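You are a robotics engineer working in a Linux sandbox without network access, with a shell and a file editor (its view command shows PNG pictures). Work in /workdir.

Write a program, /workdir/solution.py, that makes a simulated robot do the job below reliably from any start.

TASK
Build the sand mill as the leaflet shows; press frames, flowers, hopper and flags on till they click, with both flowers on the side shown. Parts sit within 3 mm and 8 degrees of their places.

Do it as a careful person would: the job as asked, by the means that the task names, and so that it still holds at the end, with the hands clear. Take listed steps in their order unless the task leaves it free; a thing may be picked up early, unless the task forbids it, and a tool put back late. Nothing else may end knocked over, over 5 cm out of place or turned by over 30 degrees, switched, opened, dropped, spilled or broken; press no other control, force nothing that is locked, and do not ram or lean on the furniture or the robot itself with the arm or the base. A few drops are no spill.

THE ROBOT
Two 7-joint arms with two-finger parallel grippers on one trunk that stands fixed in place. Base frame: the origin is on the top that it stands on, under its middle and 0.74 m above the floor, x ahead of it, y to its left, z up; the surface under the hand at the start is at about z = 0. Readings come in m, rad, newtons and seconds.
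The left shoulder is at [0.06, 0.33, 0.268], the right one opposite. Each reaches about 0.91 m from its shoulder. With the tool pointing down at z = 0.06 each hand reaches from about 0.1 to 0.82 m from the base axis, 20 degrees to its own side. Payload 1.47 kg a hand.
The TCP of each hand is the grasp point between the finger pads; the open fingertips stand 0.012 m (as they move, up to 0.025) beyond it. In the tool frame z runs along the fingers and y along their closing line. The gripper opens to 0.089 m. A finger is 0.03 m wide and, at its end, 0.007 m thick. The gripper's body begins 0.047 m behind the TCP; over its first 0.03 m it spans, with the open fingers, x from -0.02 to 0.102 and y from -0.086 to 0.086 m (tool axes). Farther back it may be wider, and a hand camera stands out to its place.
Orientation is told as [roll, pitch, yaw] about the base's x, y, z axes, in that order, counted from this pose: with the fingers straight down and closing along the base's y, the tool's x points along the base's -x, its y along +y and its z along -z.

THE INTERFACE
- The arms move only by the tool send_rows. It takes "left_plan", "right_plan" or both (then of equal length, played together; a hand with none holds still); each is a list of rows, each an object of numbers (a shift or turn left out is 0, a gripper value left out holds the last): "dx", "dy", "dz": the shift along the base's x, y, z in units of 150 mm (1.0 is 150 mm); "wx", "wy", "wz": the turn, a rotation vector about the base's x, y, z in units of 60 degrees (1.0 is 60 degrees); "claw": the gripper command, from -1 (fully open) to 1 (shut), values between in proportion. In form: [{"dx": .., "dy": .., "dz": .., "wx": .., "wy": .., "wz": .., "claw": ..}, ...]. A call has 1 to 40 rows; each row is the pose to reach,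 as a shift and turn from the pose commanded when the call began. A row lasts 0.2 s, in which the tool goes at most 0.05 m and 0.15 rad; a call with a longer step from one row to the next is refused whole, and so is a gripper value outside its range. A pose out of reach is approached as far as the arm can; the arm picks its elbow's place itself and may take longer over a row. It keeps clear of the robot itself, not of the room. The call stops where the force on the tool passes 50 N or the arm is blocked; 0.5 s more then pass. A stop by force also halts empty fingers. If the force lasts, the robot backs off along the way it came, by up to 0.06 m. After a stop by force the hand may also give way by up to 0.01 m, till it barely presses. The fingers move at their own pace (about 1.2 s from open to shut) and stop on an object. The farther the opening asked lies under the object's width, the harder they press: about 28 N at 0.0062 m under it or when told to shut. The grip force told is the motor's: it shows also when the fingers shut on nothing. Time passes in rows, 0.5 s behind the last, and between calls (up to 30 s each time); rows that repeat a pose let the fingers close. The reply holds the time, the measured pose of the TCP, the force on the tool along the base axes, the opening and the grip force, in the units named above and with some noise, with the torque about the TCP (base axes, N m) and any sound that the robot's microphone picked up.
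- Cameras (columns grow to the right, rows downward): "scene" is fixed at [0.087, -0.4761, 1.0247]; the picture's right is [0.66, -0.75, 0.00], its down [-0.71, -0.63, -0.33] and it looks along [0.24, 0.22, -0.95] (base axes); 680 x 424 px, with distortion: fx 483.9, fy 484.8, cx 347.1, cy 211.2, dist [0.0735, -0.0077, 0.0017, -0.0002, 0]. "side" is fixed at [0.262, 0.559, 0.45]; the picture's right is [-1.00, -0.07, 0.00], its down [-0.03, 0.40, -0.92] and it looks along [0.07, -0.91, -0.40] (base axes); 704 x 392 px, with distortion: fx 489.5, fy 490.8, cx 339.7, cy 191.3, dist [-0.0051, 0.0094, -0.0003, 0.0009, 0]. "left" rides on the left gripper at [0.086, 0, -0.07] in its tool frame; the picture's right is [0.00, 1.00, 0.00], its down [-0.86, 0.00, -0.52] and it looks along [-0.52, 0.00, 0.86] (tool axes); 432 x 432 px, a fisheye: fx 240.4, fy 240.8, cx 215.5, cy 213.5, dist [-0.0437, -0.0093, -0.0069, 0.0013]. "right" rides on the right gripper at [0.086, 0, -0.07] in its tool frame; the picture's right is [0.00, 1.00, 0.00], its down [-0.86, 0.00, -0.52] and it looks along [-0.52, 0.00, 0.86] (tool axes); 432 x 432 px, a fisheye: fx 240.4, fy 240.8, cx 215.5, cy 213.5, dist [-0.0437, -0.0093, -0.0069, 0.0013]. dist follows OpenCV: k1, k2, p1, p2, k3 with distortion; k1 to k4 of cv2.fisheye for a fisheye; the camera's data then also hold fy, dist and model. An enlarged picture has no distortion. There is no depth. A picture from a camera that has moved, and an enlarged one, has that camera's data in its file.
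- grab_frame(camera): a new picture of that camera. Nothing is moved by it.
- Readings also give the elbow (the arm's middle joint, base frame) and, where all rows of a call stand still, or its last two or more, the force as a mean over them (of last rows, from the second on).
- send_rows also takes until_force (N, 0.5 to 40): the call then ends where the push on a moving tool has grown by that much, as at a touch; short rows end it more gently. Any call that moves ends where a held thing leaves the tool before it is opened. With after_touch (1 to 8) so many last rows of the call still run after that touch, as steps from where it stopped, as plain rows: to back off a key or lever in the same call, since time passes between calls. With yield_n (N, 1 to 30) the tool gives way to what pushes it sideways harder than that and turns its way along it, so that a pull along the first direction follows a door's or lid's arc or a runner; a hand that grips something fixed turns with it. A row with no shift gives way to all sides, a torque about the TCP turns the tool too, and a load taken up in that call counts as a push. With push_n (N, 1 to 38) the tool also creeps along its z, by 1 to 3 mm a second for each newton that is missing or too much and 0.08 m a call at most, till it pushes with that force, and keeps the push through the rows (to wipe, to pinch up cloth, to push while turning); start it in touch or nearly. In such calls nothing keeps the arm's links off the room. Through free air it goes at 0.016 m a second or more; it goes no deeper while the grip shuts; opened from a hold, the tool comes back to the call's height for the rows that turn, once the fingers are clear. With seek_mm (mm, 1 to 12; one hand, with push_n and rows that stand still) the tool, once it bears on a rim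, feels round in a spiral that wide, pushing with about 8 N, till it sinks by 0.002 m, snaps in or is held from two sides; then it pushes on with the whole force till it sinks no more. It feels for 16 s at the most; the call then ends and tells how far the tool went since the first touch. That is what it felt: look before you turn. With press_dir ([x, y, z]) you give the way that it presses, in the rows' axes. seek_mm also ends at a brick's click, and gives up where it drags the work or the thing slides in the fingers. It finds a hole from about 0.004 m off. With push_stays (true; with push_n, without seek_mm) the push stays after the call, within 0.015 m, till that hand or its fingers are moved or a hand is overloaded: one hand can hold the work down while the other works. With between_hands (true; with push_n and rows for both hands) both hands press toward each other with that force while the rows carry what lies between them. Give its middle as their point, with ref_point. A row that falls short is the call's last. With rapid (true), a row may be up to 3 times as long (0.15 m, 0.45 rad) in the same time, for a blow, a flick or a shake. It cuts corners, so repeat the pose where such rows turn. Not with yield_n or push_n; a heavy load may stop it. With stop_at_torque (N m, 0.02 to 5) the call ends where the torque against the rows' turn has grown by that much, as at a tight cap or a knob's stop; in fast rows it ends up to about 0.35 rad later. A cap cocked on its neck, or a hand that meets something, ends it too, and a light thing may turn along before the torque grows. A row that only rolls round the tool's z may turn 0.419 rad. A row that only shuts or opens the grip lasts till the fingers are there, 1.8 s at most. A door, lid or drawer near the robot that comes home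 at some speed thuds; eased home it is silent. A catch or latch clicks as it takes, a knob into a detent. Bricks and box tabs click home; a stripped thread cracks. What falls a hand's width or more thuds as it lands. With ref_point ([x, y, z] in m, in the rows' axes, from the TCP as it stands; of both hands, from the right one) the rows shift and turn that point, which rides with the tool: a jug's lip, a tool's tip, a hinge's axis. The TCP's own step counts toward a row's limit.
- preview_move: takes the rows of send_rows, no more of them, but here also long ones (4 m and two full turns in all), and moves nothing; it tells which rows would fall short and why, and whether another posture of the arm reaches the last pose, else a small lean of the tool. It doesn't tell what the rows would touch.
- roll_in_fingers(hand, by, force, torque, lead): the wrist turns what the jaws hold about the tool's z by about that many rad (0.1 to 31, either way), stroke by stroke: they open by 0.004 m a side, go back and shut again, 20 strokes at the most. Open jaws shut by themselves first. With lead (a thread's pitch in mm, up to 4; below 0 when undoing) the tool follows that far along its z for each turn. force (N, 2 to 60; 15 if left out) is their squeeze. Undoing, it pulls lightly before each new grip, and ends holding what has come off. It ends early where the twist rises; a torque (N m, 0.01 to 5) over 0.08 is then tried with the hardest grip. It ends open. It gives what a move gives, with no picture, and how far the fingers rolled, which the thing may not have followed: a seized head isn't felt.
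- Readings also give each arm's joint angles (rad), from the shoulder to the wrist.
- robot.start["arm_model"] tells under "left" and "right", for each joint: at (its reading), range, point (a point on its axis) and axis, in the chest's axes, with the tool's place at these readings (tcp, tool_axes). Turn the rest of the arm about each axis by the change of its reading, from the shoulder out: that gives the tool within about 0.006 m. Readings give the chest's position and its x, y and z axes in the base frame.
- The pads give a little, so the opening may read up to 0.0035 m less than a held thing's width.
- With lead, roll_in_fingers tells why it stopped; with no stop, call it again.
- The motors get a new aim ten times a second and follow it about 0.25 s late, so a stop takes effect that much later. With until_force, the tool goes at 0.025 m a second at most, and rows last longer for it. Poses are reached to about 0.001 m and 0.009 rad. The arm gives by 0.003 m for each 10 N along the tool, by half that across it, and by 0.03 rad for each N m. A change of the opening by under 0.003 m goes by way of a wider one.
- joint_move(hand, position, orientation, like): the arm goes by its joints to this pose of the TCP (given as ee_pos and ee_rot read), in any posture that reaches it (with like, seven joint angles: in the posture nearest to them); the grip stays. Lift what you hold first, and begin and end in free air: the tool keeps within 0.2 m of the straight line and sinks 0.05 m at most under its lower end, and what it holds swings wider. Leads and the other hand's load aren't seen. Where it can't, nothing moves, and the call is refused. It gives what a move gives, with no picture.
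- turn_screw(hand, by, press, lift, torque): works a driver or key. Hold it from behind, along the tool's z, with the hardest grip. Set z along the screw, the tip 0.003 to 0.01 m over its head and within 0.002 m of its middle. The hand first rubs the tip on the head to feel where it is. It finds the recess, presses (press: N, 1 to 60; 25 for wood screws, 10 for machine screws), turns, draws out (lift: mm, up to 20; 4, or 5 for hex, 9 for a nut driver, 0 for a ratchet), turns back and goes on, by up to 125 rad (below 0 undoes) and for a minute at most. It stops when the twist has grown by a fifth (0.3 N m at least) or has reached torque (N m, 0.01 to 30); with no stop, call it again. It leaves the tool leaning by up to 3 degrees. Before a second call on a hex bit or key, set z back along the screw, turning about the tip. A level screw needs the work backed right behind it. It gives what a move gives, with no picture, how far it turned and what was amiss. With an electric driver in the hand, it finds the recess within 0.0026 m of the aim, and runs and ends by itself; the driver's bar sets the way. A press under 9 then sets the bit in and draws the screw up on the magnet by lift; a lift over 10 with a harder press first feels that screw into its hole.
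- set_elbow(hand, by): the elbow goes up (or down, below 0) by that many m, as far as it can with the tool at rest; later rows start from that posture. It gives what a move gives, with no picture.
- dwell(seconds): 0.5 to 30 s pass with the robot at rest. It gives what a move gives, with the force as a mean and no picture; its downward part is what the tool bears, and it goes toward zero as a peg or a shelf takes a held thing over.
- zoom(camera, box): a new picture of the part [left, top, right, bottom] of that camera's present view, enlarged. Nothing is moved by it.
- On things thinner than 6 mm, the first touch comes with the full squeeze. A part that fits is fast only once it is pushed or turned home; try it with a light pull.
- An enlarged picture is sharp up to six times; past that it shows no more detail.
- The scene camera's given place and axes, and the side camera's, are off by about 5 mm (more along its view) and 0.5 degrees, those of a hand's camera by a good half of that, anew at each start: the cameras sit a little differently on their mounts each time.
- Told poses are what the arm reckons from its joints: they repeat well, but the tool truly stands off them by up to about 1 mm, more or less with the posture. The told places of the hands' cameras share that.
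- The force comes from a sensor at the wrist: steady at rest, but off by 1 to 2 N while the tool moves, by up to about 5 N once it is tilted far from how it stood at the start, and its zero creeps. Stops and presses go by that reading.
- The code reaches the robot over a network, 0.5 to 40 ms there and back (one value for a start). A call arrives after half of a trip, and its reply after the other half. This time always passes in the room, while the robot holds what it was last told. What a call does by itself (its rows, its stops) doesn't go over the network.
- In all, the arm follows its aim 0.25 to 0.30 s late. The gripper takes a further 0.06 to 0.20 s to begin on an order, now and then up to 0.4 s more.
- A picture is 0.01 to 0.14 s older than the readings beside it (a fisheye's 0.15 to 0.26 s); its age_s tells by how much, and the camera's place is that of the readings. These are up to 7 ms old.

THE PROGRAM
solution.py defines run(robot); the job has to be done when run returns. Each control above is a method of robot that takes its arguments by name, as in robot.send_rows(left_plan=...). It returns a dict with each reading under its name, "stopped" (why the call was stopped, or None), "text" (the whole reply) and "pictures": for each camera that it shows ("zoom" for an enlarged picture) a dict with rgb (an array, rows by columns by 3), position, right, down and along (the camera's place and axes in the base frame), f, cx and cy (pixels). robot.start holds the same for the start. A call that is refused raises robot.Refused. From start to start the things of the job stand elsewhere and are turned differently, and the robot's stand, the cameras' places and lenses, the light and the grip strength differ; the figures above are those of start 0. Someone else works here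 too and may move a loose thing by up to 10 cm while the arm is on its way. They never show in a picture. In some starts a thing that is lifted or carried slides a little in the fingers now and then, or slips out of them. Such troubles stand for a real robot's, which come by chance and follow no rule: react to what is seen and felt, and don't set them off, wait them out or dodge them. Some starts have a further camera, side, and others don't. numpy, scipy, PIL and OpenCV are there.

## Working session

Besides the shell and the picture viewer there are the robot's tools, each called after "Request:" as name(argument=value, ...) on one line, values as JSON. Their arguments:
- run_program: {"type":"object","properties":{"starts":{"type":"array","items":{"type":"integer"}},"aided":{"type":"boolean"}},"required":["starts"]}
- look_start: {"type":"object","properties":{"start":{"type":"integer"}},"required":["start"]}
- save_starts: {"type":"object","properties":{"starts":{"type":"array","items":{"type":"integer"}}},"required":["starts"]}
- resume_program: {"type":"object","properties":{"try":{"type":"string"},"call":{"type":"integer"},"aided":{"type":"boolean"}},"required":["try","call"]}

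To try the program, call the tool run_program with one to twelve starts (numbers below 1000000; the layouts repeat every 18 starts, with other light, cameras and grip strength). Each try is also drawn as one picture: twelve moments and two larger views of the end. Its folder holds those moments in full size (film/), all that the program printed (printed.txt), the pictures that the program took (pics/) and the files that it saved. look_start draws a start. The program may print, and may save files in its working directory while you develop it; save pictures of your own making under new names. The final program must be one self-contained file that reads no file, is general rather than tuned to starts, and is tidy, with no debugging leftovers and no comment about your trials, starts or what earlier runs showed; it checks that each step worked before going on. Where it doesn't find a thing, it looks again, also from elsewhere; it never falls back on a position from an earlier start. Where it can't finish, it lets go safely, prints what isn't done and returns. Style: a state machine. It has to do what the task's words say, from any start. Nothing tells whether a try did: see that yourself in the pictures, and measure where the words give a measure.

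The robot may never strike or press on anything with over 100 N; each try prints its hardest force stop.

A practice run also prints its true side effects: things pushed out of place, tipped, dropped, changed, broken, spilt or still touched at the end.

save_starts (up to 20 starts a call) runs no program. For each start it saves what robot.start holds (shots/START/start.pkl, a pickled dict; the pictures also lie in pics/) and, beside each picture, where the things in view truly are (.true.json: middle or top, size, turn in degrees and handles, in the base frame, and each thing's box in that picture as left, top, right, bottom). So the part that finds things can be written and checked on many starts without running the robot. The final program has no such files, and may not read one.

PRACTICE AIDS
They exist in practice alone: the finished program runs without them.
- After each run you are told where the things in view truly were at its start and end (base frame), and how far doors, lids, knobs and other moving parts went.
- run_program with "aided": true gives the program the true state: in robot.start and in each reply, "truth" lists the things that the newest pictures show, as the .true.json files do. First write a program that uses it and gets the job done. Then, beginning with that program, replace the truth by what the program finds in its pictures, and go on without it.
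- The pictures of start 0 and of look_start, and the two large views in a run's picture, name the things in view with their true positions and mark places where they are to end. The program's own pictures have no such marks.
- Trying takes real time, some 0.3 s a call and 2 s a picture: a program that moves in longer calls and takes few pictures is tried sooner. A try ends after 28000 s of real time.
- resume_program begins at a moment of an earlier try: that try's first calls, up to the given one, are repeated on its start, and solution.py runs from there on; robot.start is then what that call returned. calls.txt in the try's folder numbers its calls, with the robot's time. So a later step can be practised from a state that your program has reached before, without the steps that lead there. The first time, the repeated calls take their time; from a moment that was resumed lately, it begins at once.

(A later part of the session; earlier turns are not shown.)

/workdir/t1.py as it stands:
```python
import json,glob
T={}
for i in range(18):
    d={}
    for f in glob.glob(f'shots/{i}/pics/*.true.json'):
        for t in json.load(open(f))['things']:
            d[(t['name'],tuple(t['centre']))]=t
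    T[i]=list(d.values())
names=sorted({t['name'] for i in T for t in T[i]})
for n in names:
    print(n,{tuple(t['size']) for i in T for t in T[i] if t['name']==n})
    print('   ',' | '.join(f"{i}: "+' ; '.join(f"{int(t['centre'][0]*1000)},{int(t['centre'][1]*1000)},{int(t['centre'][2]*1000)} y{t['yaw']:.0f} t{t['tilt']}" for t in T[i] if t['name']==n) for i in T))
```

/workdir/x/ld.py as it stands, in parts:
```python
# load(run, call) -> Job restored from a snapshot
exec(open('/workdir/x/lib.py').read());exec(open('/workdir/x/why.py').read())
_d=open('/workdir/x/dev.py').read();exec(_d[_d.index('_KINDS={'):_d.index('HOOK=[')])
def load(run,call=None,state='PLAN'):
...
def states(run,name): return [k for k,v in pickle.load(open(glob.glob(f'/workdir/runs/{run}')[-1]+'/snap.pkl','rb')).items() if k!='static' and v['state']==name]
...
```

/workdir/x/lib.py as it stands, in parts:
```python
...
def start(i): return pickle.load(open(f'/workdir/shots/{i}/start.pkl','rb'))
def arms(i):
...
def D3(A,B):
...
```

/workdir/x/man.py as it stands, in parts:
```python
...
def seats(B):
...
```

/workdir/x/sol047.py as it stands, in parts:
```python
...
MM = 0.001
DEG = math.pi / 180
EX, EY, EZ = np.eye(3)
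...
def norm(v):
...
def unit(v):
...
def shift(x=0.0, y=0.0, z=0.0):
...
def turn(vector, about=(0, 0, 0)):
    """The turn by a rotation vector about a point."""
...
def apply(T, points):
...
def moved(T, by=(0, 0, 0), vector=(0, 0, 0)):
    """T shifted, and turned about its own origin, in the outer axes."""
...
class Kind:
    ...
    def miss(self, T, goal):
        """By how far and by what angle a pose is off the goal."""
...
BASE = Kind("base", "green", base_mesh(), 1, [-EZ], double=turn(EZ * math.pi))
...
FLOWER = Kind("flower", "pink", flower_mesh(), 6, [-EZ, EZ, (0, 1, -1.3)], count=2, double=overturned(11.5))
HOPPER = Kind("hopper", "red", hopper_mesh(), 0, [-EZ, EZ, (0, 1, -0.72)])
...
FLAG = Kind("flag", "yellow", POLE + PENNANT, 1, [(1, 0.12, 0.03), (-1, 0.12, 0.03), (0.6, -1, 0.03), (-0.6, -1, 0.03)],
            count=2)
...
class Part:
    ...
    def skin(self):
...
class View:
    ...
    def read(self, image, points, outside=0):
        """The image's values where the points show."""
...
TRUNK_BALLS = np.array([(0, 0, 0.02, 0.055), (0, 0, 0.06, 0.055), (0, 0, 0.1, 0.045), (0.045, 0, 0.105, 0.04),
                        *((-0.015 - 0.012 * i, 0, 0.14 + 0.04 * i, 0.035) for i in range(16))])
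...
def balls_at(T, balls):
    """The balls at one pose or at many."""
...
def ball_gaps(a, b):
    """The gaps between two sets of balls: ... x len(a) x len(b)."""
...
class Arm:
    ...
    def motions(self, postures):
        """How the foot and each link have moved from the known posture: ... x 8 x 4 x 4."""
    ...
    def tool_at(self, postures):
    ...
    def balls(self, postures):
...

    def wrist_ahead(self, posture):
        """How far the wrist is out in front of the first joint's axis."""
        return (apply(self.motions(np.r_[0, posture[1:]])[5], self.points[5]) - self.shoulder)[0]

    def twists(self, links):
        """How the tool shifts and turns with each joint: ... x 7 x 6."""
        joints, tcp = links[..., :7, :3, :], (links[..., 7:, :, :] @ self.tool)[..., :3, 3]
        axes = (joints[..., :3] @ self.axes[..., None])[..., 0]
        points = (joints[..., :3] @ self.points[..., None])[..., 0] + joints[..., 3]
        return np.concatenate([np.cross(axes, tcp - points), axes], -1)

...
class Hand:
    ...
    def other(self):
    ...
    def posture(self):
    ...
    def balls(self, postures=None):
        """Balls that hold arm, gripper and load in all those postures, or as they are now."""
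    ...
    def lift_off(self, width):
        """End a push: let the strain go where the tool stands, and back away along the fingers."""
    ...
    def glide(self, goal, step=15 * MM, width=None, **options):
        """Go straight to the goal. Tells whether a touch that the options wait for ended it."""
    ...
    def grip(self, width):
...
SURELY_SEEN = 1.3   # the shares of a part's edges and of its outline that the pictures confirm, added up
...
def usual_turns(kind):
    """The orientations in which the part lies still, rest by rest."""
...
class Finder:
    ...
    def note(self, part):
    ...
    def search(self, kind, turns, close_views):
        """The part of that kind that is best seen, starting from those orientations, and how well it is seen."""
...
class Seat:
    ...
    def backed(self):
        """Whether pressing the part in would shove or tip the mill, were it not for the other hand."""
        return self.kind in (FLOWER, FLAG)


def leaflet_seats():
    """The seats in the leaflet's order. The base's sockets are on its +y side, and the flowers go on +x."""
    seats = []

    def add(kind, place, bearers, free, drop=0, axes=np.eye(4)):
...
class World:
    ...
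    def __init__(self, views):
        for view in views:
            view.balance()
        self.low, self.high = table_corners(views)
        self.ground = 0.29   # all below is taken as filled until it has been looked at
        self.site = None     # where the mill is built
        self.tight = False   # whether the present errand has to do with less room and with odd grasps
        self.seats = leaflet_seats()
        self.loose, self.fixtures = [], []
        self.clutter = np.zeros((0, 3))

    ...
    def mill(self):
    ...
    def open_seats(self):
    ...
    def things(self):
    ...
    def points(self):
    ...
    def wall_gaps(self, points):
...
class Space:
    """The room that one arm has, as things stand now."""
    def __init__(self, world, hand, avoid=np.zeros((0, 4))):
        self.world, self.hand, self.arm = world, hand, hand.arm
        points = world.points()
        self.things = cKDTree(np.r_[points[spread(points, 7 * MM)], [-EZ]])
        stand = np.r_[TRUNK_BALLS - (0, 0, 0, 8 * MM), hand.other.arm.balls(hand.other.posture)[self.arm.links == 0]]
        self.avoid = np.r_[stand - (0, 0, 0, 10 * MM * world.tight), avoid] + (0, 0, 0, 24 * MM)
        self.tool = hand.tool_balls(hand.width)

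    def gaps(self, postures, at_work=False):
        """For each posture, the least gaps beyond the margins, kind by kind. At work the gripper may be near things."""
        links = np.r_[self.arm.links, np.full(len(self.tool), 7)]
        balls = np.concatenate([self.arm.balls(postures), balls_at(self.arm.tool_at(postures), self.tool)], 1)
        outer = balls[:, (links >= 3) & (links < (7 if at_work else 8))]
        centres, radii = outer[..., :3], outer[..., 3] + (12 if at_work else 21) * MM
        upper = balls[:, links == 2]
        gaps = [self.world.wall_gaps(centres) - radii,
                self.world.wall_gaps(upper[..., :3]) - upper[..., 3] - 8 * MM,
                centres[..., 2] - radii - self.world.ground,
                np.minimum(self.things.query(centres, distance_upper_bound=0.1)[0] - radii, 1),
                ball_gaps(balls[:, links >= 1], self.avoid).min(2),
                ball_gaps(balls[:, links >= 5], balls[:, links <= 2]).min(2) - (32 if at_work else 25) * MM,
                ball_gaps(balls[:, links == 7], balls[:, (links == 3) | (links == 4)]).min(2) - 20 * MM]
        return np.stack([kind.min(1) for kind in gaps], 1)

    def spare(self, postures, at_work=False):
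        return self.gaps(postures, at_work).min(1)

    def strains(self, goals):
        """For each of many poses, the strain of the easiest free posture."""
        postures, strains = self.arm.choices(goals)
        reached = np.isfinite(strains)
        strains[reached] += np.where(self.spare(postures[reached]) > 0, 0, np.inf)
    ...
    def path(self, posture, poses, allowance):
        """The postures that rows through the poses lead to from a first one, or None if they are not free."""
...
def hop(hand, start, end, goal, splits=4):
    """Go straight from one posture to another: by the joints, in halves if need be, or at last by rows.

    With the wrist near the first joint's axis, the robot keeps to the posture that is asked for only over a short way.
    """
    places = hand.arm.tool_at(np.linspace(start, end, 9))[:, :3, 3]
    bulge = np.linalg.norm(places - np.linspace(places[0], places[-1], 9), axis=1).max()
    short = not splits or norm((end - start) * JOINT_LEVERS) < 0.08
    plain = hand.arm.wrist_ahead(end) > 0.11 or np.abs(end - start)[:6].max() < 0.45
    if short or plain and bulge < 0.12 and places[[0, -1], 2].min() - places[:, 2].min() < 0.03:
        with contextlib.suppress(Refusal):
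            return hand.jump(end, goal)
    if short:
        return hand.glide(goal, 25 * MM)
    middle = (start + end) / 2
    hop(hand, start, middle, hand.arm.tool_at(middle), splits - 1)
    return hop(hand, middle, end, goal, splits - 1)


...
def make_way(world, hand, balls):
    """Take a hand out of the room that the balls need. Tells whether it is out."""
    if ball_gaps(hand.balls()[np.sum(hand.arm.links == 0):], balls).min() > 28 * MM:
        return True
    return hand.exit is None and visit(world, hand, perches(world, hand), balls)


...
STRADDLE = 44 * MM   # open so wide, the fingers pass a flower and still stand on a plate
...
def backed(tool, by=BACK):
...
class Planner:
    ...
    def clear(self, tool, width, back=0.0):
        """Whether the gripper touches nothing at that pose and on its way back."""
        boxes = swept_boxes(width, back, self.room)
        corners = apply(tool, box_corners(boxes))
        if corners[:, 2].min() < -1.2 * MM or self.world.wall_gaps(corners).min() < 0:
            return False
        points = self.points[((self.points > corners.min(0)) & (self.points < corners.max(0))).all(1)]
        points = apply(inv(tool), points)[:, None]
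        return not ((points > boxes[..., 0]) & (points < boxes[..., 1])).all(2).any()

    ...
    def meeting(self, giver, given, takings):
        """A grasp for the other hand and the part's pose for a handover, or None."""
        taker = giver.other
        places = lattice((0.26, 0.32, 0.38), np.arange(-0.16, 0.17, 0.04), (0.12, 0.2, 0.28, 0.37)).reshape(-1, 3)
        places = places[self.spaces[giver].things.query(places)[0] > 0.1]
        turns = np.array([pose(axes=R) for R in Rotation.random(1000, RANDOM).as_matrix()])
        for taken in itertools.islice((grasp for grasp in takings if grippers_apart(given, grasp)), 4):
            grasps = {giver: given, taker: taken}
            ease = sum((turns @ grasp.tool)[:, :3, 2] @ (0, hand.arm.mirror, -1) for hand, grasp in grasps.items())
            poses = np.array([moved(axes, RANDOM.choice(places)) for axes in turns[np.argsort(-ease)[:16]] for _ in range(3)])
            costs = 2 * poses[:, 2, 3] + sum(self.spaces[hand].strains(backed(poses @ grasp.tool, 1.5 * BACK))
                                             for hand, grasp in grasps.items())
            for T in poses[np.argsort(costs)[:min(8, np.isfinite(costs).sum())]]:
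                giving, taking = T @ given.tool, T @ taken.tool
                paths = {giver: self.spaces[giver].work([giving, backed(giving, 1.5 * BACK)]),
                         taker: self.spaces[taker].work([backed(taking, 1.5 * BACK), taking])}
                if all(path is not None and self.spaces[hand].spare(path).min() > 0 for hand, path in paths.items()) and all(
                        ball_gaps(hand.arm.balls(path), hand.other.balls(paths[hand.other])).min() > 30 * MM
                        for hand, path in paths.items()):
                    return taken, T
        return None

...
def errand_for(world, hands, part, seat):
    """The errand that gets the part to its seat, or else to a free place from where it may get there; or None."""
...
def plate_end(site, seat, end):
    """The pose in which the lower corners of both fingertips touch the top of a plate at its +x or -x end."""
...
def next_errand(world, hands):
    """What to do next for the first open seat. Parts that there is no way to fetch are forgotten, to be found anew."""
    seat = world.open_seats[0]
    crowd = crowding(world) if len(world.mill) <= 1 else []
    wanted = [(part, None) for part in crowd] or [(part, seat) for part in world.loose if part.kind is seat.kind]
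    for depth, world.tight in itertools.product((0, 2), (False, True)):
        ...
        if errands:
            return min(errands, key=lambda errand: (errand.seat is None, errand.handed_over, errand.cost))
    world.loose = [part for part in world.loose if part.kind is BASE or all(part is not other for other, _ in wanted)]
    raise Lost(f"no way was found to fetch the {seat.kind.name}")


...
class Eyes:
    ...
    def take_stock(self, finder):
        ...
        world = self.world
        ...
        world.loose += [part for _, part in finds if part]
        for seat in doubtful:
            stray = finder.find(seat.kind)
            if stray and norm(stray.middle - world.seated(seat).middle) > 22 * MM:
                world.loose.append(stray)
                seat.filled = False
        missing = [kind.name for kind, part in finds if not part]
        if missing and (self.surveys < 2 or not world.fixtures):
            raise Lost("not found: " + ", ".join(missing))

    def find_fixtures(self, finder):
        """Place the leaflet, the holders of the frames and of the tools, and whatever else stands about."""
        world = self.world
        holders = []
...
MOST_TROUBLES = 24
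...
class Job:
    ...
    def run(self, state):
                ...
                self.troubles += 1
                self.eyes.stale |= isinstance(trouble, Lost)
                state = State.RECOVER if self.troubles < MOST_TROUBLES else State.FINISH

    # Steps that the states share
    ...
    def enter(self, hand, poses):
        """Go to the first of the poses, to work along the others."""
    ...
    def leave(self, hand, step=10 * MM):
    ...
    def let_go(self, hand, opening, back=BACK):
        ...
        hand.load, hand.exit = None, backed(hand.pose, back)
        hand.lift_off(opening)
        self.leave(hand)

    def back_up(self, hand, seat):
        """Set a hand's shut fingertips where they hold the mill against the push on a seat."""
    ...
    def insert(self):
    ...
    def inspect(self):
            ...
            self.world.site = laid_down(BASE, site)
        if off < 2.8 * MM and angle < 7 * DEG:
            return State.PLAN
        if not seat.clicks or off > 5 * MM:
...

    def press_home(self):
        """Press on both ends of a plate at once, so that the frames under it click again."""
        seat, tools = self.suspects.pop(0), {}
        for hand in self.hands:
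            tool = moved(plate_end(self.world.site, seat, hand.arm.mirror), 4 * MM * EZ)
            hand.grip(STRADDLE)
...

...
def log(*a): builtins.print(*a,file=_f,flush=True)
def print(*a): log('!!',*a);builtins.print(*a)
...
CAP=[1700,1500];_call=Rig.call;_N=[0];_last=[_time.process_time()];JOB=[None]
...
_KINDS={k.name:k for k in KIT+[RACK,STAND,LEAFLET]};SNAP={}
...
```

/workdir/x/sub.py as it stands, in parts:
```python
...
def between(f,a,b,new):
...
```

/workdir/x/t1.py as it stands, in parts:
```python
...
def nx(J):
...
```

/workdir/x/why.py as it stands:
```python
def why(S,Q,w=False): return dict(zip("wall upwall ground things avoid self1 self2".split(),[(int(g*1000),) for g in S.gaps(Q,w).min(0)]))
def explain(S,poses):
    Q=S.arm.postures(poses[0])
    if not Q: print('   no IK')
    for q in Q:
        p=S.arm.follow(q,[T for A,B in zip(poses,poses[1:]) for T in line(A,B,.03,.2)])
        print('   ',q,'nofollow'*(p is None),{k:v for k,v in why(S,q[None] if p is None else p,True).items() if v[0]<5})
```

```bash
cd /workdir && tail -42 runs/045_start0/solution.py; cat x/t4.py | head -30
```

```text
        """Lay down what is still held, take the hands clear and tell what is left undone."""
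        for hand in self.hands:
            with contextlib.suppress(Trouble):
                if hand.exit is not None:
                    self.leave(hand)
                if hand.load:
                    self.errand.seat = None
                    self.put_down()
            with contextlib.suppress(Trouble):
                if hand.load:
                    hand.feel(moved(hand.aim, -hand.aim[2, 3] * EZ), step=5 * MM)
                    self.let_go(hand, hand.width + 10 * MM)
                if self.world.site is not None:
                    visit(self.world, hand, perches(self.world, hand))
        for seat in self.world.open_seats:
            print(f"Not done: the {seat.kind.name} is not in its place")
        if self.open_joints():
            print(f"Not done: {self.open_joints()} of the joints did not click")
        return None


def run(robot):
    Job(robot).run(State.SURVEY)
def run(robot):
    import time, pickle
    rig=Rig(robot);L,R=rig.hands;rng=np.random.default_rng(1);out=[];t0=time.time()
    for w in (88.8,0,40):
        L.grip(w*MM)
        for k in range(130):
            if time.time()-t0>420: break
            foot=k%2==0
            c=np.array([.06,-.33,0]) if foot else np.zeros(3)
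            az=rng.uniform(-10,80)*DEG if foot else rng.uniform(-70,60)*DEG
            d=np.array([math.cos(az),math.sin(az),0]);z=rng.uniform(.02,.07) if k%4<2 else rng.uniform(.02,.2)
            a=rng.uniform(0,2*np.pi);tilt=rng.uniform(0,35)*DEG*(k%3>0)
            T=turn(np.array([math.cos(a),math.sin(a),0])*tilt)@turn(EZ*rng.uniform(-170,20)*DEG)@TOOL_DOWN
            poses=[moved(T,c+d*r+z*EZ) for r in np.linspace(.225,.069,40)]
            try: r=robot.preview_move(**L.rows(poses));txt=r['text']
            except robot.Refused as e: txt='REF '+str(e)
            out.append((w,foot,poses,txt))
            if k<2 and w>80: print(txt[:500],time.time()-t0)
    pickle.dump(out,open('pv.pkl','wb'));print(len(out),time.time()-t0)
exec(open('x/ld.py').read())
run='044_start104';J=load(run,278);W=J.world
fs=sorted(glob.glob(f'runs/{run}/pics/*.png'),key=lambda f:int(f.split('/')[-1].split('_')[0]))
def V(f):
    p=json.load(open(f[:-3]+'json'));p['rgb']=cv2.imread(f)[...,::-1].copy();h=J.hands['right' in f or ('zoom' in f and p['position'][1]<-.3)];v=View(p,h.camera);v.wide=p.get('model')=='fisheye';v.n=int(f.split('/')[-1].split('_')[0])
    if v.wide: v.balance()
    return v
A=[V(f) for f in fs if int(f.split('/')[-1].split('_')[0])>=200]
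wides=[v for v in A if v.wide];ims=[]
for wide in (wides[-8:],wides[-16:-8],wides[-24:-16]):
    region=(VOLUME[...,2]<.11)&(W.wall_gaps(VOLUME)>0)&(VOLUME[...,0]>W.low[0])&(VOLUME[...,1]<.55)
    for hand in J.hands: region&=np.linalg.norm((VOLUME-hand.arm.shoulder)[...,:2],axis=-1)>.07
    behind, aside, _ = np.moveaxis(apply(turn(EY * -30 * DEG) @ inv(W.fixtures[0].pose), VOLUME), -1, 0)
    region &= (behind < -8 * MM) | (np.abs(aside) > 0.21)
    def cv(P):
        c=P.mean(0);return [v for v in A if not v.wide and norm(np.cross(v.pose[:3,2],c-v.eye))<.03][-2:]
    F=Finder(wide,region,cv)
    for p in W.mill+W.loose: F.note(p)
    DEBUG.clear();t=time.time();p=F.find(TALL_FRAME,cv);print(p and P3(p.pose),DEBUG,time.time()-t,flush=True)
    if p:
        found=p
        for v in cv(p.skin):
            im=v.rgb.copy();b=Body([p.piece],(1,)*6)
            for u in v.project(Matches(v,b,triangles_of(b.pieces),.001).points): cv2.circle(im,tuple(np.round(u*16).astype(int).tolist()),10,(255,0,255),-1,cv2.LINE_AA,4)
            ims.append(im)
pickle.dump(found.pose,open('x/f104.pkl','wb'))
```

```bash
cd /workdir && export OMP_NUM_THREADS=1 && grep -n -B6 -A3 'LIKE' runs/047_start119/out.txt | cut -c1-330; cat > x/t9.py <<'E'
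exec(open('x/ld.py').read())
for d in sorted(glob.glob('runs/04[347]_start*')):
    run=d[5:]
    try: S=pickle.load(open(d+'/snap.pkl','rb'))
    except Exception: continue
    ks=[k for k,v in S.items() if k!='static' and v['state']=='PLAN']
    if not ks: continue
    L=[Part(_KINDS[n],T) for n,T in S[ks[0]]['loose']];p=min(L,key=lambda p:p.skin[:,1].min())
    print(run,int(run.split('start')[1])%18,S['static']['low']*1000,S['static']['high']*1000,p.kind.name,'%.0f'%((p.skin[:,1].min()-S['static']['low'][1])*1000))
E
python3 x/t9.py | sort -k2 -n
```

```text
296-   #305 t=424.2 cpu 0.0 send_rows  left (357.1 -218.9 47.4 | 0.2 -0.2 173.7) F[0.4, 0.4, 0.1] w58.0/28
297-   #306 t=425.1 cpu 0.0 send_rows  left (356.8 -218.4 81.6 | 0.1 -0.2 173.7) F[0.6, 0.3, 0.2] w58.0/27
298-== 306 INSERT clicks 2
299-   #307 t=427.4 cpu 0.6 joint_move  left (381.5 -132.2 238.0 | 0.2 8.0 130.4) F[0.5, 0.1, 0.5] w58.0/27 q[0.96 0.20 0.01 1.80 -0.01 1.00 0.11] dq 0.04
300-   #308 t=428.9 cpu 0.0 joint_move  left (313.1 -54.0 245.3 | -0.1 -0.3 93.2) F[0.7, 0.1, 0.3] w58.0/28 q[0.93 -0.04 0.06 2.04 -0.00 1.15 -0.53] dq 0.06
301-   #309 t=433.3 cpu 1.2 joint_move  right (199.8 -246.1 414.4 | 6.9 2.8 -130.7) F[0.2, 0.3, 0.2] w62.8/0 q[-0.01 -1.11 0.23 2.25 0.15 1.87 -0.70] dq 0.04
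302:   #310 t=436.5 cpu 0.0 joint_move  right (105.3 -213.8 454.8 | -15.0 -22.9 -3.6) F[0.3, 0.1, 0.4] w62.8/0 q[0.59 -1.09 0.43 2.08 -0.10 2.06 -2.26] dq 0.64 LIKE [ 0.23 -1.3   0.47  2.07  0.01  2.06 -2.9 ] the right forearm leant on something, up to 36 N stops so far: 1 stopped (right hand): the arm was blocked (forearm on so
303-!! INSERT: the right arm was stopped: stopped (right hand): the arm was blocked (forearm on something outside); the commanded pose is now the measured one
304-== 310 RECOVER clicks 2
305-   #311 t=437.3 cpu 0.0 send_rows  left (313.5 -54.4 244.9 | -0.1 -0.3 93.3) F[0.6, 0.3, 0.2] w58.0/27 stops so far: 1
047_start108 0 [ -64. -734.] [732. 842.] rake 89
044_start91 1 [ -68. -478.] [ 740. 1104.] rake 84
047_start109 1 [ -64. -480.] [ 740. 1110.] rake 86
043_start74 2 [-116. -482.] [ 688. 1114.] flag 31
044_start92 2 [-116. -480.] [ 684. 1106.] flag 29
047_start110 2 [-112. -478.] [ 684. 1094.] flag 27
043_start75 3 [-120. -482.] [ 684. 1096.] flower 84
044_start93 3 [-116. -478.] [ 688. 1092.] flower 80
043_start76 4 [ -64. -732.] [740. 864.] flower 85
044_start94 4 [ -64. -732.] [736. 862.] flower 83
044_start95 5 [ -64. -482.] [744. 926.] flower 84
047_start113 5 [ -64. -480.] [ 736. 1096.] flower 83
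043_start78 6 [ -64. -582.] [ 740. 1010.] flag 34
047_start114 6 [ -72. -580.] [ 744. 1034.] flag 31
044_start97 7 [-120. -480.] [ 688. 1104.] flag 13
047_start116 8 [ -68. -532.] [ 740. 1058.] flower 83
043_start81 9 [ -64. -530.] [ 736. 1050.] flower 82
044_start99 9 [ -64. -530.] [ 736. 1050.] flower 81
043_start82 10 [-168. -482.] [ 640. 1114.] flag 3
044_start100 10 [-156. -478.] [ 632. 1092.] flag -2
047_start118 10 [-168. -480.] [ 636. 1108.] flag -2
047_start119 11 [ -64. -528.] [ 732. 1052.] flower 79
044_start102 12 [ -72. -532.] [ 748. 1056.] hopper 6
044_start103 13 [ -64. -828.] [736. 752.] flower 80
047_start121 13 [ -64. -838.] [740. 758.] flower 90
043_start86 14 [-120. -484.] [ 688. 1114.] hopper -13
044_start104 14 [-116. -480.] [ 688. 1108.] hopper -16
047_start122 14 [-116. -478.] [ 688. 1086.] hopper -18
044_start105 15 [ -64. -530.] [ 736. 1050.] hopper 5
047_start124 16 [ -64. -530.] [ 732. 1050.] rake 87
043_start89 17 [-116. -532.] [ 688. 1058.] rake 88
047_start125 17 [-120. -534.] [ 688. 1054.] rake 89
```

```bash
cd /workdir && export OMP_NUM_THREADS=1 && cat > x/t9.py <<'E'
exec(open('x/ld.py').read())
J=load('047_start119',310);h=J.hands[1];B=h.arm.balls(h.posture);print(h.posture,((J.world.wall_gaps(B[:,:3])-B[:,3])*1000).round(),h.arm.links)
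E
python3 x/t9.py; ls runs/047_start122/pics | head -30 | tr '\n' ' '; grep -n "FIND hopper" runs/047_start122/out.txt | cut -c1-200
```

```text
[ 0.592 -1.089  0.435  2.084 -0.099  2.056 -2.26 ] [128. 134. 137. 142. 145. 146. 145. 143. 171. 204. 175. 120.  57.  29.  28. -11.  26.  89. 142. 178. 195. 213. 248. 280. 309. 316. 326. 335.] [0 0 0 0 0 0 0 0 1 1 2 2 2 3 3 3 4 4 5 5 5 5 5 6 6 6 6 6]
000_left.json 000_left.png 000_right.json 000_right.png 000_scene.json 000_scene.png 000_side.json 000_side.png 009_right.json 009_right.png 010_zoom.json 010_zoom.png 014_right.json 014_right.png 015_zoom.json 015_zoom.png 019_right.json 019_right.png 020_zoom.json 020_zoom.png 025_right.json 025_right.png 026_zoom.json 026_zoom.png 030_left.json 030_left.png 031_zoom.json 031_zoom.png 035_left.json 035_left.png 30:  FIND hopper (238.1 -466.8 -0.2 | 0.0 -0.0 10.8) [[(0, 0.6, 1553), (173, 0.51, 881), (48, 0.48, 1532), (54, 0.46, 1502)], [(0, 0.6, 1552)], (0.94, 0.94)]
495:  FIND hopper (238.2 -466.7 -0.2 | 0.1 0.0 -16.6) [[(174, 0.42, 854), (53, 0.39, 1536), (0, 0.63, 1537), (54, 0.38, 1520), (0, 0.65, 1546)], [(0, 0.65, 1544)], (0.99, 0.98)]
```

```bash
cd /workdir && export OMP_NUM_THREADS=1 && cat x/t6.py; timeout 200 python3 x/t6.py | tail -50; python3 -c "
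import pickle;s=pickle.load(open('shots/0/start.pkl','rb'));print(s['arm_model']['right']['range'])"
```

```text
exec(open('x/lib.py').read())
A=arms(0);rows=[]
for d in sorted(glob.glob('runs/04[347]_start*')):
    last={}
    for l in open(d+'/out.txt'):
        m=re.search(r'#(\d+) .*joint_move +(\w+) .* q\[(.*?)\] dq ([\d.]+)(.*)',l)
        if m:
            q=np.array(m[3].split(),float);dq=float(m[4]);wa=A[m[2]].wrist_ahead(q);p=last.get(m[2],q);rows.append((wa,abs(q[6]),dq,q[3]))
            if dq>.3: print(d[5:],m[1],m[2],p,'->',q,'dq',dq,'wa %.2f %.2f'%(A[m[2]].wrist_ahead(p),wa),m[5][:60])
            last[m[2]]=q
rows=np.array(rows);print(len(rows),A['left'].limits.T)
for lo,hi in((-1,.03),(.03,.07),(.07,.11),(.11,.15),(.15,.2),(.2,1)):
    for a,b in((0,2.5),(2.5,4)):
        r=rows[(rows[:,0]>lo)&(rows[:,0]<=hi)&(rows[:,1]>a)&(rows[:,1]<=b)]
        if len(r): print(lo,hi,a,len(r),np.percentile(r[:,2],[50,90,100]))
043_start74 75 right [ 0.78  0.04  0.21  2.44 -0.01  0.67 -0.63] -> [ 0.76  0.    0.23  2.42  0.    0.72 -0.64] dq 1.56 wa 0.33 0.33  stopped (right hand): the held thing left the tool; the com
043_start81 171 right [ 1.03 -0.16 -0.6   1.63 -0.09  1.64 -2.71] -> [ 0.64 -0.75  0.59  2.    0.08  1.19 -2.66] dq 0.33 wa 0.27 0.09 
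043_start81 392 left [ 0.83 -0.11  0.01  2.51  0.33  1.11 -1.94] -> [ 0.53 -0.02 -0.34  2.64  1.46  1.22 -2.59] dq 0.34 wa 0.31 0.27 
044_start102 398 left [ 0.86  0.11  0.11  2.42  0.52  1.08 -2.06] -> [ 1.16 -0.03  0.36  2.19 -0.8   1.03 -1.26] dq 0.37 wa 0.34 0.35 
044_start103 2 right [-3.03 -0.78  0.    1.69  0.56  2.16  1.46] -> [-3.03 -0.78  0.    1.69  0.56  2.16  1.46] dq 1.6 wa 0.05 0.05 
044_start104 118 left [ 0.42 -0.42  0.03  2.69  0.02  0.87  0.44] -> [ 0.44 -0.52  0.02  2.56  0.01  1.09  0.45] dq 0.5 wa 0.24 0.24  LIKE [ 0.92 -0.01  0.    2.31 -0.    0.84  0.92] stopped (l
044_start93 612 right [ 0.07 -0.9   0.2   1.91  0.24  2.06  2.51] -> [ 0.21 -0.96  0.18  2.02 -0.04  1.8   2.04] dq 1.42 wa 0.05 0.05  LIKE [-0.29 -1.3   0.19  2.75  1.38  2.93  0.91] the right 
044_start97 788 left [ 1.5  -0.85  0.    2.63 -0.29  1.19 -2.08] -> [ 0.46 -0.8   0.07  1.97 -2.38 -1.46  2.02] dq 2.94 wa 0.17 0.11 
047_start110 206 right [ 0.98 -0.15 -0.42  1.13 -0.07  2.14 -2.61] -> [ 0.99 -0.04 -0.41  1.03  0.23  2.26 -2.42] dq 0.34 wa 0.22 0.26 
047_start113 618 right [ 0.07 -0.49  0.2   2.57 -0.01  0.94 -0.34] -> [ 0.07 -0.49  0.2   2.57 -0.    0.93 -0.34] dq 2.05 wa 0.24 0.24  LIKE [ 0.14 -0.45  0.4   2.68  0.56  0.83  1.71] stopped (r
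047_start114 629 left [ 1.09 -0.93  0.41  2.65 -0.49  0.34  0.83] -> [ 2.33 -0.99 -0.09  2.65 -1.63  1.32  1.77] dq 1.33 wa 0.13 0.13 
047_start119 240 left [ 0.39 -0.22 -0.    2.57  0.01  0.78  0.38] -> [ 0.56  0.04  0.29  1.96 -0.01  1.06  1.21] dq 0.33 wa 0.29 0.39 
047_start119 310 right [-0.01 -1.11  0.23  2.25  0.15  1.87 -0.7 ] -> [ 0.59 -1.09  0.43  2.08 -0.1   2.06 -2.26] dq 0.64 wa 0.04 -0.01  LIKE [ 0.23 -1.3   0.47  2.07  0.01  2.06 -2.9 ] the right 
4741 [[-2.1   -1.45  -3.054 -0.052 -3.054  0.    -3.054]
 [ 2.1    2.059  3.054  3.159  3.054  3.107  3.054]]
-1 0.03 0 105 [0.02  0.066 0.64 ]
-1 0.03 2.5 32 [0.02 0.07 0.11]
0.03 0.07 0 250 [0.01 0.05 1.6 ]
0.03 0.07 2.5 95 [0.01 0.06 0.09]
0.07 0.11 0 261 [0.02 0.06 0.11]
0.07 0.11 2.5 52 [0.03  0.069 0.33 ]
0.11 0.15 0 382 [0.02 0.05 2.94]
0.11 0.15 2.5 72 [0.01  0.058 0.1  ]
0.15 0.2 0 482 [0.01 0.06 0.09]
0.15 0.2 2.5 49 [0.01  0.052 0.09 ]
0.2 1 0 2674 [0.02 0.08 2.05]
0.2 1 2.5 277 [0.03 0.09 0.34]
[[-3.05433, 3.05433], [-2.02458, 2.05949], [-3.05433, 3.05433], [-0.05236, 3.15905], [-3.05433, 3.05433], [-1.65806, 3.10669], [-3.05433, 3.05433]]
```

```bash
cd /workdir && export OMP_NUM_THREADS=1 && python3 - <<'E'
import sys;sys.path.insert(0,'x');from sub import *
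between('e','    def wrist_ahead','    def twists','''    def wrist_ahead(self, balls):
        """How far the wrist is out in front of the first joint's axis, told from the arm's balls."""
        side = unit(balls[..., np.argmax(self.links == 1), :3] - self.shoulder)
        return self.mirror * np.cross(balls[..., np.argmax(self.links == 6), :3] - self.shoulder, side)[..., 2]

''')
sub('h','''        self.seats = leaflet_seats()
''','''        self.berth = 0.0     # how much farther from the robot itself the arms keep after it has refused a move
        self.seats = leaflet_seats()
''')
sub('i','''        stand = np.r_[TRUNK_BALLS - (0, 0, 0, 8 * MM), hand.other.arm.balls(hand.other.posture)[self.arm.links == 0]]
        self.avoid = np.r_[stand - (0, 0, 0, 10 * MM * world.tight), avoid] + (0, 0, 0, 24 * MM)
''','''        trunk = TRUNK_BALLS - (0, 0, 0, (18 if world.tight else 8) * MM)
        column = hand.other.arm.balls(hand.other.posture)[self.arm.links == 0].clip((-1, -1, -1, 66 * MM))
        self.avoid = np.r_[trunk, column, avoid] + (0, 0, 0, 24 * MM + world.berth)
''')
sub('i','''        gaps = [self.world.wall_gaps(centres) - radii,
''','''        # With the wrist over the shoulder, the robot may swing the elbow farther round than it is asked to.
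        sway = np.outer(np.interp(self.arm.wrist_ahead(balls), (0.04, 0.1), (0.14, 0)), links[links >= 3] < 5)
        own = (22 if self.world.tight else 32 if at_work else 25) * MM + self.world.berth
        gaps = [self.world.wall_gaps(centres) - radii - sway[:, :radii.shape[1]],
''')
sub('i',".min(2) - (32 if at_work else 25) * MM,",".min(2) - own,")
sub('i',"hand.arm.wrist_ahead(end) > 0.11","hand.arm.wrist_ahead(hand.arm.balls(end)) > 0.11")
sub('i','''        return hand.glide(goal, 25 * MM)
''','''        hand.exit = hand.aim
        hand.glide(goal, 25 * MM)
        hand.exit = None
        return None
''')
sub('k',"self.world.wall_gaps(corners).min() < 0:","self.world.wall_gaps(corners).min() < -15 * MM * self.world.tight:")
sub('k','''    world.loose = [part for part in world.loose if part.kind is BASE or all(''','''    world.berth = 0.0
    world.loose = [part for part in world.loose if part.kind is BASE or all(''')
sub('m','''                self.eyes.stale |= isinstance(trouble, Lost)
''','''                self.eyes.stale |= isinstance(trouble, Lost)
                self.world.berth += 3 * MM * isinstance(trouble, Refusal)
''')
sub('m','''        hand.lift_off(opening)
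        self.leave(hand)
''','''        hand.lift_off(opening)
        self.leave(hand)
        self.world.berth = 0.0
''')
E
cat > x/t9.py <<'E'
exec(open('x/lib.py').read())
A=arms(0)
for n in A:
  a=A[n]
  for q in ([-0.01,-1.11,0.23,2.25,0.15,1.87,-0.7],[0.23,-1.3,0.47,2.07,0.01,2.06,-2.9],[1.3,.2,.3,1.5,0,1,0]):
    print(n,a.mirror,a.wrist_ahead(a.balls(np.array(q))),(apply(a.motions(np.r_[0,q[1:]])[5],a.points[5])-a.shoulder)[0])
E
python3 x/t9.py; cat x/lib.py | head -20
```

```text
left -1.0 0.03542944880816119 0.03543413941192877
left -1.0 -0.09682595761547919 -0.09681606738962452
left -1.0 0.44229632714171474 0.44230275376545963
right 1.0 0.0354989224240325 0.03550060348758184
right 1.0 -0.09674504403871961 -0.09674149980982731
right 1.0 0.4423250073338257 0.44232731098840256
import glob,pickle,json,sys,time
exec(''.join(open(f).read() for f in sorted(glob.glob('/workdir/src/*.py'))))
np.set_printoptions(suppress=True,precision=3,linewidth=170)
def start(i): return pickle.load(open(f'/workdir/shots/{i}/start.pkl','rb'))
def arms(i):
    s=start(i);c=pose(s["chest position"], np.array(s["chest axes"]).T);return {h:Arm(s['arm_model'][h],c) for h in('left','right')}
def P3(T): return '(%s | %s)'%(' '.join('%.1f'%v for v in T[:3,3]/MM),' '.join('%.1f'%v for v in Rotation.from_matrix(T[:3,:3]).as_euler('xyz',degrees=True)))
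def D3(A,B):
    d=gap(A,B);return '[%s | %s]'%(' '.join('%.2f'%v for v in d[0]/MM),' '.join('%.2f'%v for v in d[1]/DEG))
import warnings;warnings.filterwarnings('ignore',message='Gimbal')
PAL=np.array([(128,128,128),(0,0,0),(255,255,255),(160,120,80),(0,200,0),(0,180,180),(0,0,255),(150,0,200),(255,120,200),(255,0,0),(255,128,0),(255,255,0)],np.uint8)
def show(ims,cols,name='m0.png',size=(300,300)):
    ims=[cv2.resize(np.ascontiguousarray(i),size,interpolation=cv2.INTER_AREA) for i in ims];ims+=[0*ims[0]]*(-len(ims)%cols)
    cv2.imwrite(name,np.concatenate([np.concatenate(ims[k:k+cols],1) for k in range(0,len(ims),cols)])[...,::-1])
```

```bash
cd /workdir && export OMP_NUM_THREADS=1 && python3 - <<'E'
import sys;sys.path.insert(0,'x');from sub import *
between('i','    def gaps(','    def spare(','''    def gaps(self, postures, at_work=False):
        """For each posture, the least gaps beyond the margins, kind by kind. At work the gripper may be near things.

        The wrist stays in front of the shoulder. Nearly over it, the robot may swing the elbow farther than it is asked to.
        """
        links = np.r_[self.arm.links, np.full(len(self.tool), 7)]
        balls = np.concatenate([self.arm.balls(postures), balls_at(self.arm.tool_at(postures), self.tool)], 1)
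        outer = (links >= 3) & (links < (7 if at_work else 8))
        centres, radii = balls[:, outer, :3], balls[:, outer, 3] + (12 if at_work else 21) * MM
        upper, ahead = balls[:, links == 2], self.arm.wrist_ahead(balls)[:, None]
        sway = np.interp(ahead, (0.04, 0.1), (0.14, 0)) * (links[outer] < 5)
        own = (22 if self.world.tight else 32 if at_work else 25) * MM + self.world.berth
        gaps = [self.world.wall_gaps(centres) - radii - sway,
                self.world.wall_gaps(upper[..., :3]) - upper[..., 3] - 8 * MM,
                centres[..., 2] - radii - self.world.ground,
                np.minimum(self.things.query(centres, distance_upper_bound=0.1)[0] - radii, 1),
                ball_gaps(balls[:, links >= 1], self.avoid).min(2),
                ball_gaps(balls[:, links >= 5], balls[:, links <= 2]).min(2) - own,
                ball_gaps(balls[:, links == 7], balls[:, (links == 3) | (links == 4)]).min(2) - 20 * MM,
                ahead - 10 * MM]
        return np.stack([kind.min(1) for kind in gaps], 1)

''')
sub('i',".min() > 28 * MM:",".min() > 28 * MM + world.berth:")
sub('k',"hand.other.balls(paths[hand.other])).min() > 30 * MM","hand.other.balls(paths[hand.other])).min() > 30 * MM + self.world.berth")
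between('l','        for seat in doubtful:','        missing =','''        for seat in doubtful:
            if not any(seat in above.bearers for above in world.seats if above.filled and above not in doubtful):
                stray, merit = finder.search(seat.kind, usual_turns(seat.kind), self.close_views)
                if merit > SURELY_SEEN and all(norm(stray.middle - part.middle) > 22 * MM for part in world.mill[1:]):
                    finder.note(stray)
                    world.loose.append(stray)
                    seat.filled = False
        for seat, part in itertools.product(world.open_seats if world.mill else [], list(world.loose)):
            if part.kind is seat.kind and all(bearer.filled for bearer in seat.bearers) and seat.takes(part, world.site):
                world.loose.remove(part)
                seat.filled = True
''')
sub('h','''        return self.kind in (FLOWER, FLAG)
''','''        return self.kind in (FLOWER, FLAG)

    def takes(self, part, site):
        """Whether the part sits as it should."""
        off, angle = self.kind.miss(part.pose, site @ self.local)
        return off < 2.8 * MM and angle < 7 * DEG
''')
sub('m',"        if off < 2.8 * MM and angle < 7 * DEG:\n","        if seat.takes(part, site):\n")
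sub('m','''        seat, tools = self.suspects.pop(0), {}
''','''        seat, tools = self.suspects.pop(0), {}
        self.world.tight = True
''')
sub('x/why.py','self1 self2"','self1 self2 ahead"')
E
cat x/pl.py
```

```text
# offline planner walk-through from x/w*.pkl or a snapshot
exec(open('/workdir/x/lib.py').read())
K={k.name:k for k in KIT+[LEAFLET,RACK,STAND]}
def walk(J):
    W=J.world;t=time.time()
    if not W.mill:
        base=next(p for p in W.loose if p.kind is BASE);W.site=choose_site(W,J.hands,base);print('site',P3(W.site),'base',P3(base.pose),'%.0fs'%(time.time()-t),flush=True)
        if W.site is base.pose: W.loose.remove(base);W.seats[0].filled=True
    out=[]
    try:
      for n in range(40):
        if not W.open_seats: break
        t=time.time();e=next_errand(W,J.hands);out.append('%s:%s%s%s(%d°,%.1f,%.0fs)'%(e.part.kind.name.split()[0],e.hand.name[0],'>HO'*e.handed_over,'' if e.seat else '>ASIDE',lean(e.part.pose@e.grasp.tool)/DEG,e.cost,time.time()-t))
        print(' ',out.pop(),end='',flush=True)
        if e.seat: W.loose.remove(e.part);e.seat.filled=True
        else: e.part.asides+=1;e.part.pose=Planner(W,J.hands,e.part).spot(e.hand,e.grasp)
    except Trouble as x: out.append('FAIL '+str(x))
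    print(' ',*out,flush=True)
if __name__=='__main__':
  for a in sys.argv[1:]:
    if '_' in a:
        d=glob.glob(f'runs/{a}')[0];i=int(d.split('start')[1])%18;S=pickle.load(open(d+'/snap.pkl','rb'));s=[v for k,v in S.items() if k!='static' and v['state']=='PLAN'][0];S=S['static']
        parts=s['loose']+([('base',s['site'])] if s['filled'][0] else [])+S['fixtures'];C,low,high=S['clutter'].astype(float),S['low'],S['high']
    else:
        i=int(a);parts,C,low,high=pickle.load(open(f'x/w{i}.pkl','rb'))
        sp=[T for n,T in parts if n=='spade'][0][:3,3]*(1,1,0);parts=[p for p in parts if p[0] not in('rake','spade')]
        parts+=[('spade',pose(sp+(0,0,.004))@turn(EZ*90*DEG)),('rake',pose(sp+(0,-.066,.004))@turn(EZ*90*DEG)),('stand',pose(sp-(0,.033,0))),('rack',pose(np.mean([T[:3,3]*(1,1,0) for n,T in parts if 'frame' in n],0)))]
    class Rb: start=start(i)
    J=Job(Rb);W=J.world;W.low,W.high,W.clutter,W.ground=low,high,C,0
    W.loose=[Part(K[n],T) for n,T in parts if K[n] in KIT];W.fixtures=[Part(K[n],T) for n,T in parts if K[n] not in KIT]
    for p in W.loose: p.pose=body_of(p).pose
    print(a,end=' ')
    try: walk(J)
    except Trouble as x: print(x)
```

```bash
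cd /workdir && export OMP_NUM_THREADS=1 && cat > x/t9.py <<'E'
exec(open('x/t1.py').read().split("if __name__")[0])
for a in sys.argv[1:]:
    run,call=a.split(':');c=[c for c in states(run,'PLAN') if c<=int(call)][-1];J=load(run,c);print(run,c,J.world.open_seats[0].kind.name,flush=True);nx(J)
E
(timeout 500 python3 x/t9.py 047_start110:640 047_start122:473 > x/a.out 2>&1 &) ; timeout 500 python3 x/t9.py 047_start118:465 044_start100:449; sleep 5; cat x/a.out
```

```text
load 4.3750081062316895
{'base': 24, 'blue frame': 82, 'teal frame': 94, 'yellow wheel': 44, 'orange wheel': 36, 'floor': 78, 'roof': 82, 'spade': 42, 'rake': 42, 'flower': 48, 'hopper': 28, 'sieve': 44, 'flag': 68}
047_start118 456 flower
 => flower right  ASIDE tight True (178.2 -373.9 52.3 | 0.0 30.0 29.7) w 0.0365 cost 5.0 6s
044_start100 449 flower
 => flower right  ASIDE tight True (180.0 -372.9 52.3 | 0.0 30.0 30.0) w 0.0365 cost 4.9 8s
load 4.319009304046631
{'base': 24, 'blue frame': 82, 'teal frame': 94, 'yellow wheel': 44, 'orange wheel': 36, 'floor': 78, 'roof': 82, 'spade': 42, 'rake': 42, 'flower': 48, 'hopper': 28, 'sieve': 44, 'flag': 68}
047_start110 630 flag
 => flag left  ASIDE tight True (179.6 -410.2 29.5 | -2.0 45.9 45.1) w 0.0068 cost 6.5 7s
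047_start122 473 hopper
```

```bash
cd /workdir && export OMP_NUM_THREADS=1 && sleep 20; cat x/a.out; timeout 300 python3 x/t8.py 047_start122 473 hopper
```

```text
load 4.319009304046631
{'base': 24, 'blue frame': 82, 'teal frame': 94, 'yellow wheel': 44, 'orange wheel': 36, 'floor': 78, 'roof': 82, 'spade': 42, 'rake': 42, 'flower': 48, 'hopper': 28, 'sieve': 44, 'flag': 68}
047_start110 630 flag
 => flag left  ASIDE tight True (179.6 -410.2 29.5 | -2.0 45.9 45.1) w 0.0068 cost 6.5 7s
047_start122 473 hopper
 => hopper left   tight True (238.9 -456.3 54.1 | -0.0 -30.0 -94.2) w 0.0582 cost 3.0 30s
hopper (238.1 -466.8 -0.2 | 0.0 -0.0 10.8) fitting 24 lift [0.    0.    0.045] wall [-0.116 -0.478] [0.688 1.086]
   left (241.6 -456.8 54.1 | -0.0 -30.0 -109.2) w58 [1.28, 1.23, 0.01, 0.76, 0.43, 0.75, 2.26] [{}, {}, {}]
   left (241.6 -456.8 54.1 | -0.0 -30.0 -109.2) w58 [1.28, 1.23, 0.01, 0.76, 0.43, 0.75, 2.26] [{}, {}, {}]
   left (241.6 -456.8 54.1 | -0.0 -30.0 -109.2) w58 [1.07, 1.29, 0.53, 0.77, -0.22, 0.73, 2.5] [{}, {}, {}]
   left (241.6 -456.8 54.1 | -0.0 -30.0 -109.2) w58 [1.07, 1.29, 0.53, 0.77, -0.22, 0.73, 2.5] [{}, {}, {}]
   left (238.7 -459.2 51.9 | -0.0 -30.0 -94.2) w58 [1.11, 1.21, 0.41, 0.92, -0.29, 0.57, 2.87] [{}, {}, {}]
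   right (243.0 -452.7 53.7 | 0.0 45.0 70.8) w58 [0.03, -0.2, 0.01, 2.96, -0.92, 0.97, 2.7] [{}, {}, {}]
   right (243.0 -452.7 53.7 | 0.0 45.0 70.8) w58 [0.03, -0.2, 0.01, 2.96, -0.92, 0.97, 2.7] [{}, {}, {}]
   right (243.0 -452.7 53.7 | 0.0 45.0 70.8) w58 [-0.53, -0.24, 0.59, 2.97, -0.8, 0.88, 2.62] [{}, {}, {}]
   right (243.0 -452.7 53.7 | 0.0 45.0 70.8) w58 [-0.53, -0.24, 0.59, 2.97, -0.8, 0.88, 2.62] [{}, {}, {}]
   right (243.0 -452.7 53.7 | 0.0 45.0 70.8) w58 [0.48, -0.21, -0.46, 2.94, -0.99, 1.05, 2.76] [{'wall': -7}, {'wall': -19}, {'wall': -36}]
```

```bash
cd /workdir && export OMP_NUM_THREADS=1 && cat > x/k6.py <<'E'

def next_errand(world,hands):
    for p in world.loose:
        if p.kind in (FLAG,FLOWER,HOPPER) and not p.asides and (norm((p.middle-hands[1].arm.shoulder)[:2])<.17 or world.wall_gaps(p.skin).min()<.015):
            for world.tight in (False,True):
                e=errand_for(world,hands,p,None)
                if e: log('tight',world.tight);return e
            log('no errand',p.kind.name)
    J=JOB[0];world.tight=True
    for x in (.291,.27):
      for h in hands[:1]:
        site=shift(x,-.052)@turn(EZ*-90*DEG)
        tool=moved(plate_end(site,world.seats[4],h.arm.mirror),4*MM*EZ);h.grip(STRADDLE)
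        try:
            J.enter(h,[backed(tool),tool]);log('posture',h.posture,Space(world,h).gaps(h.posture[None],True)*1000);h.glide(tool);log('posture',h.posture);J.leave(h)
        except Trouble as e: log('!!',e)
    raise RuntimeError('end')
CAP[0]=200;MOST_TROUBLES=6
E
python3 x/mk.py k6
```

```text
(no output)
```

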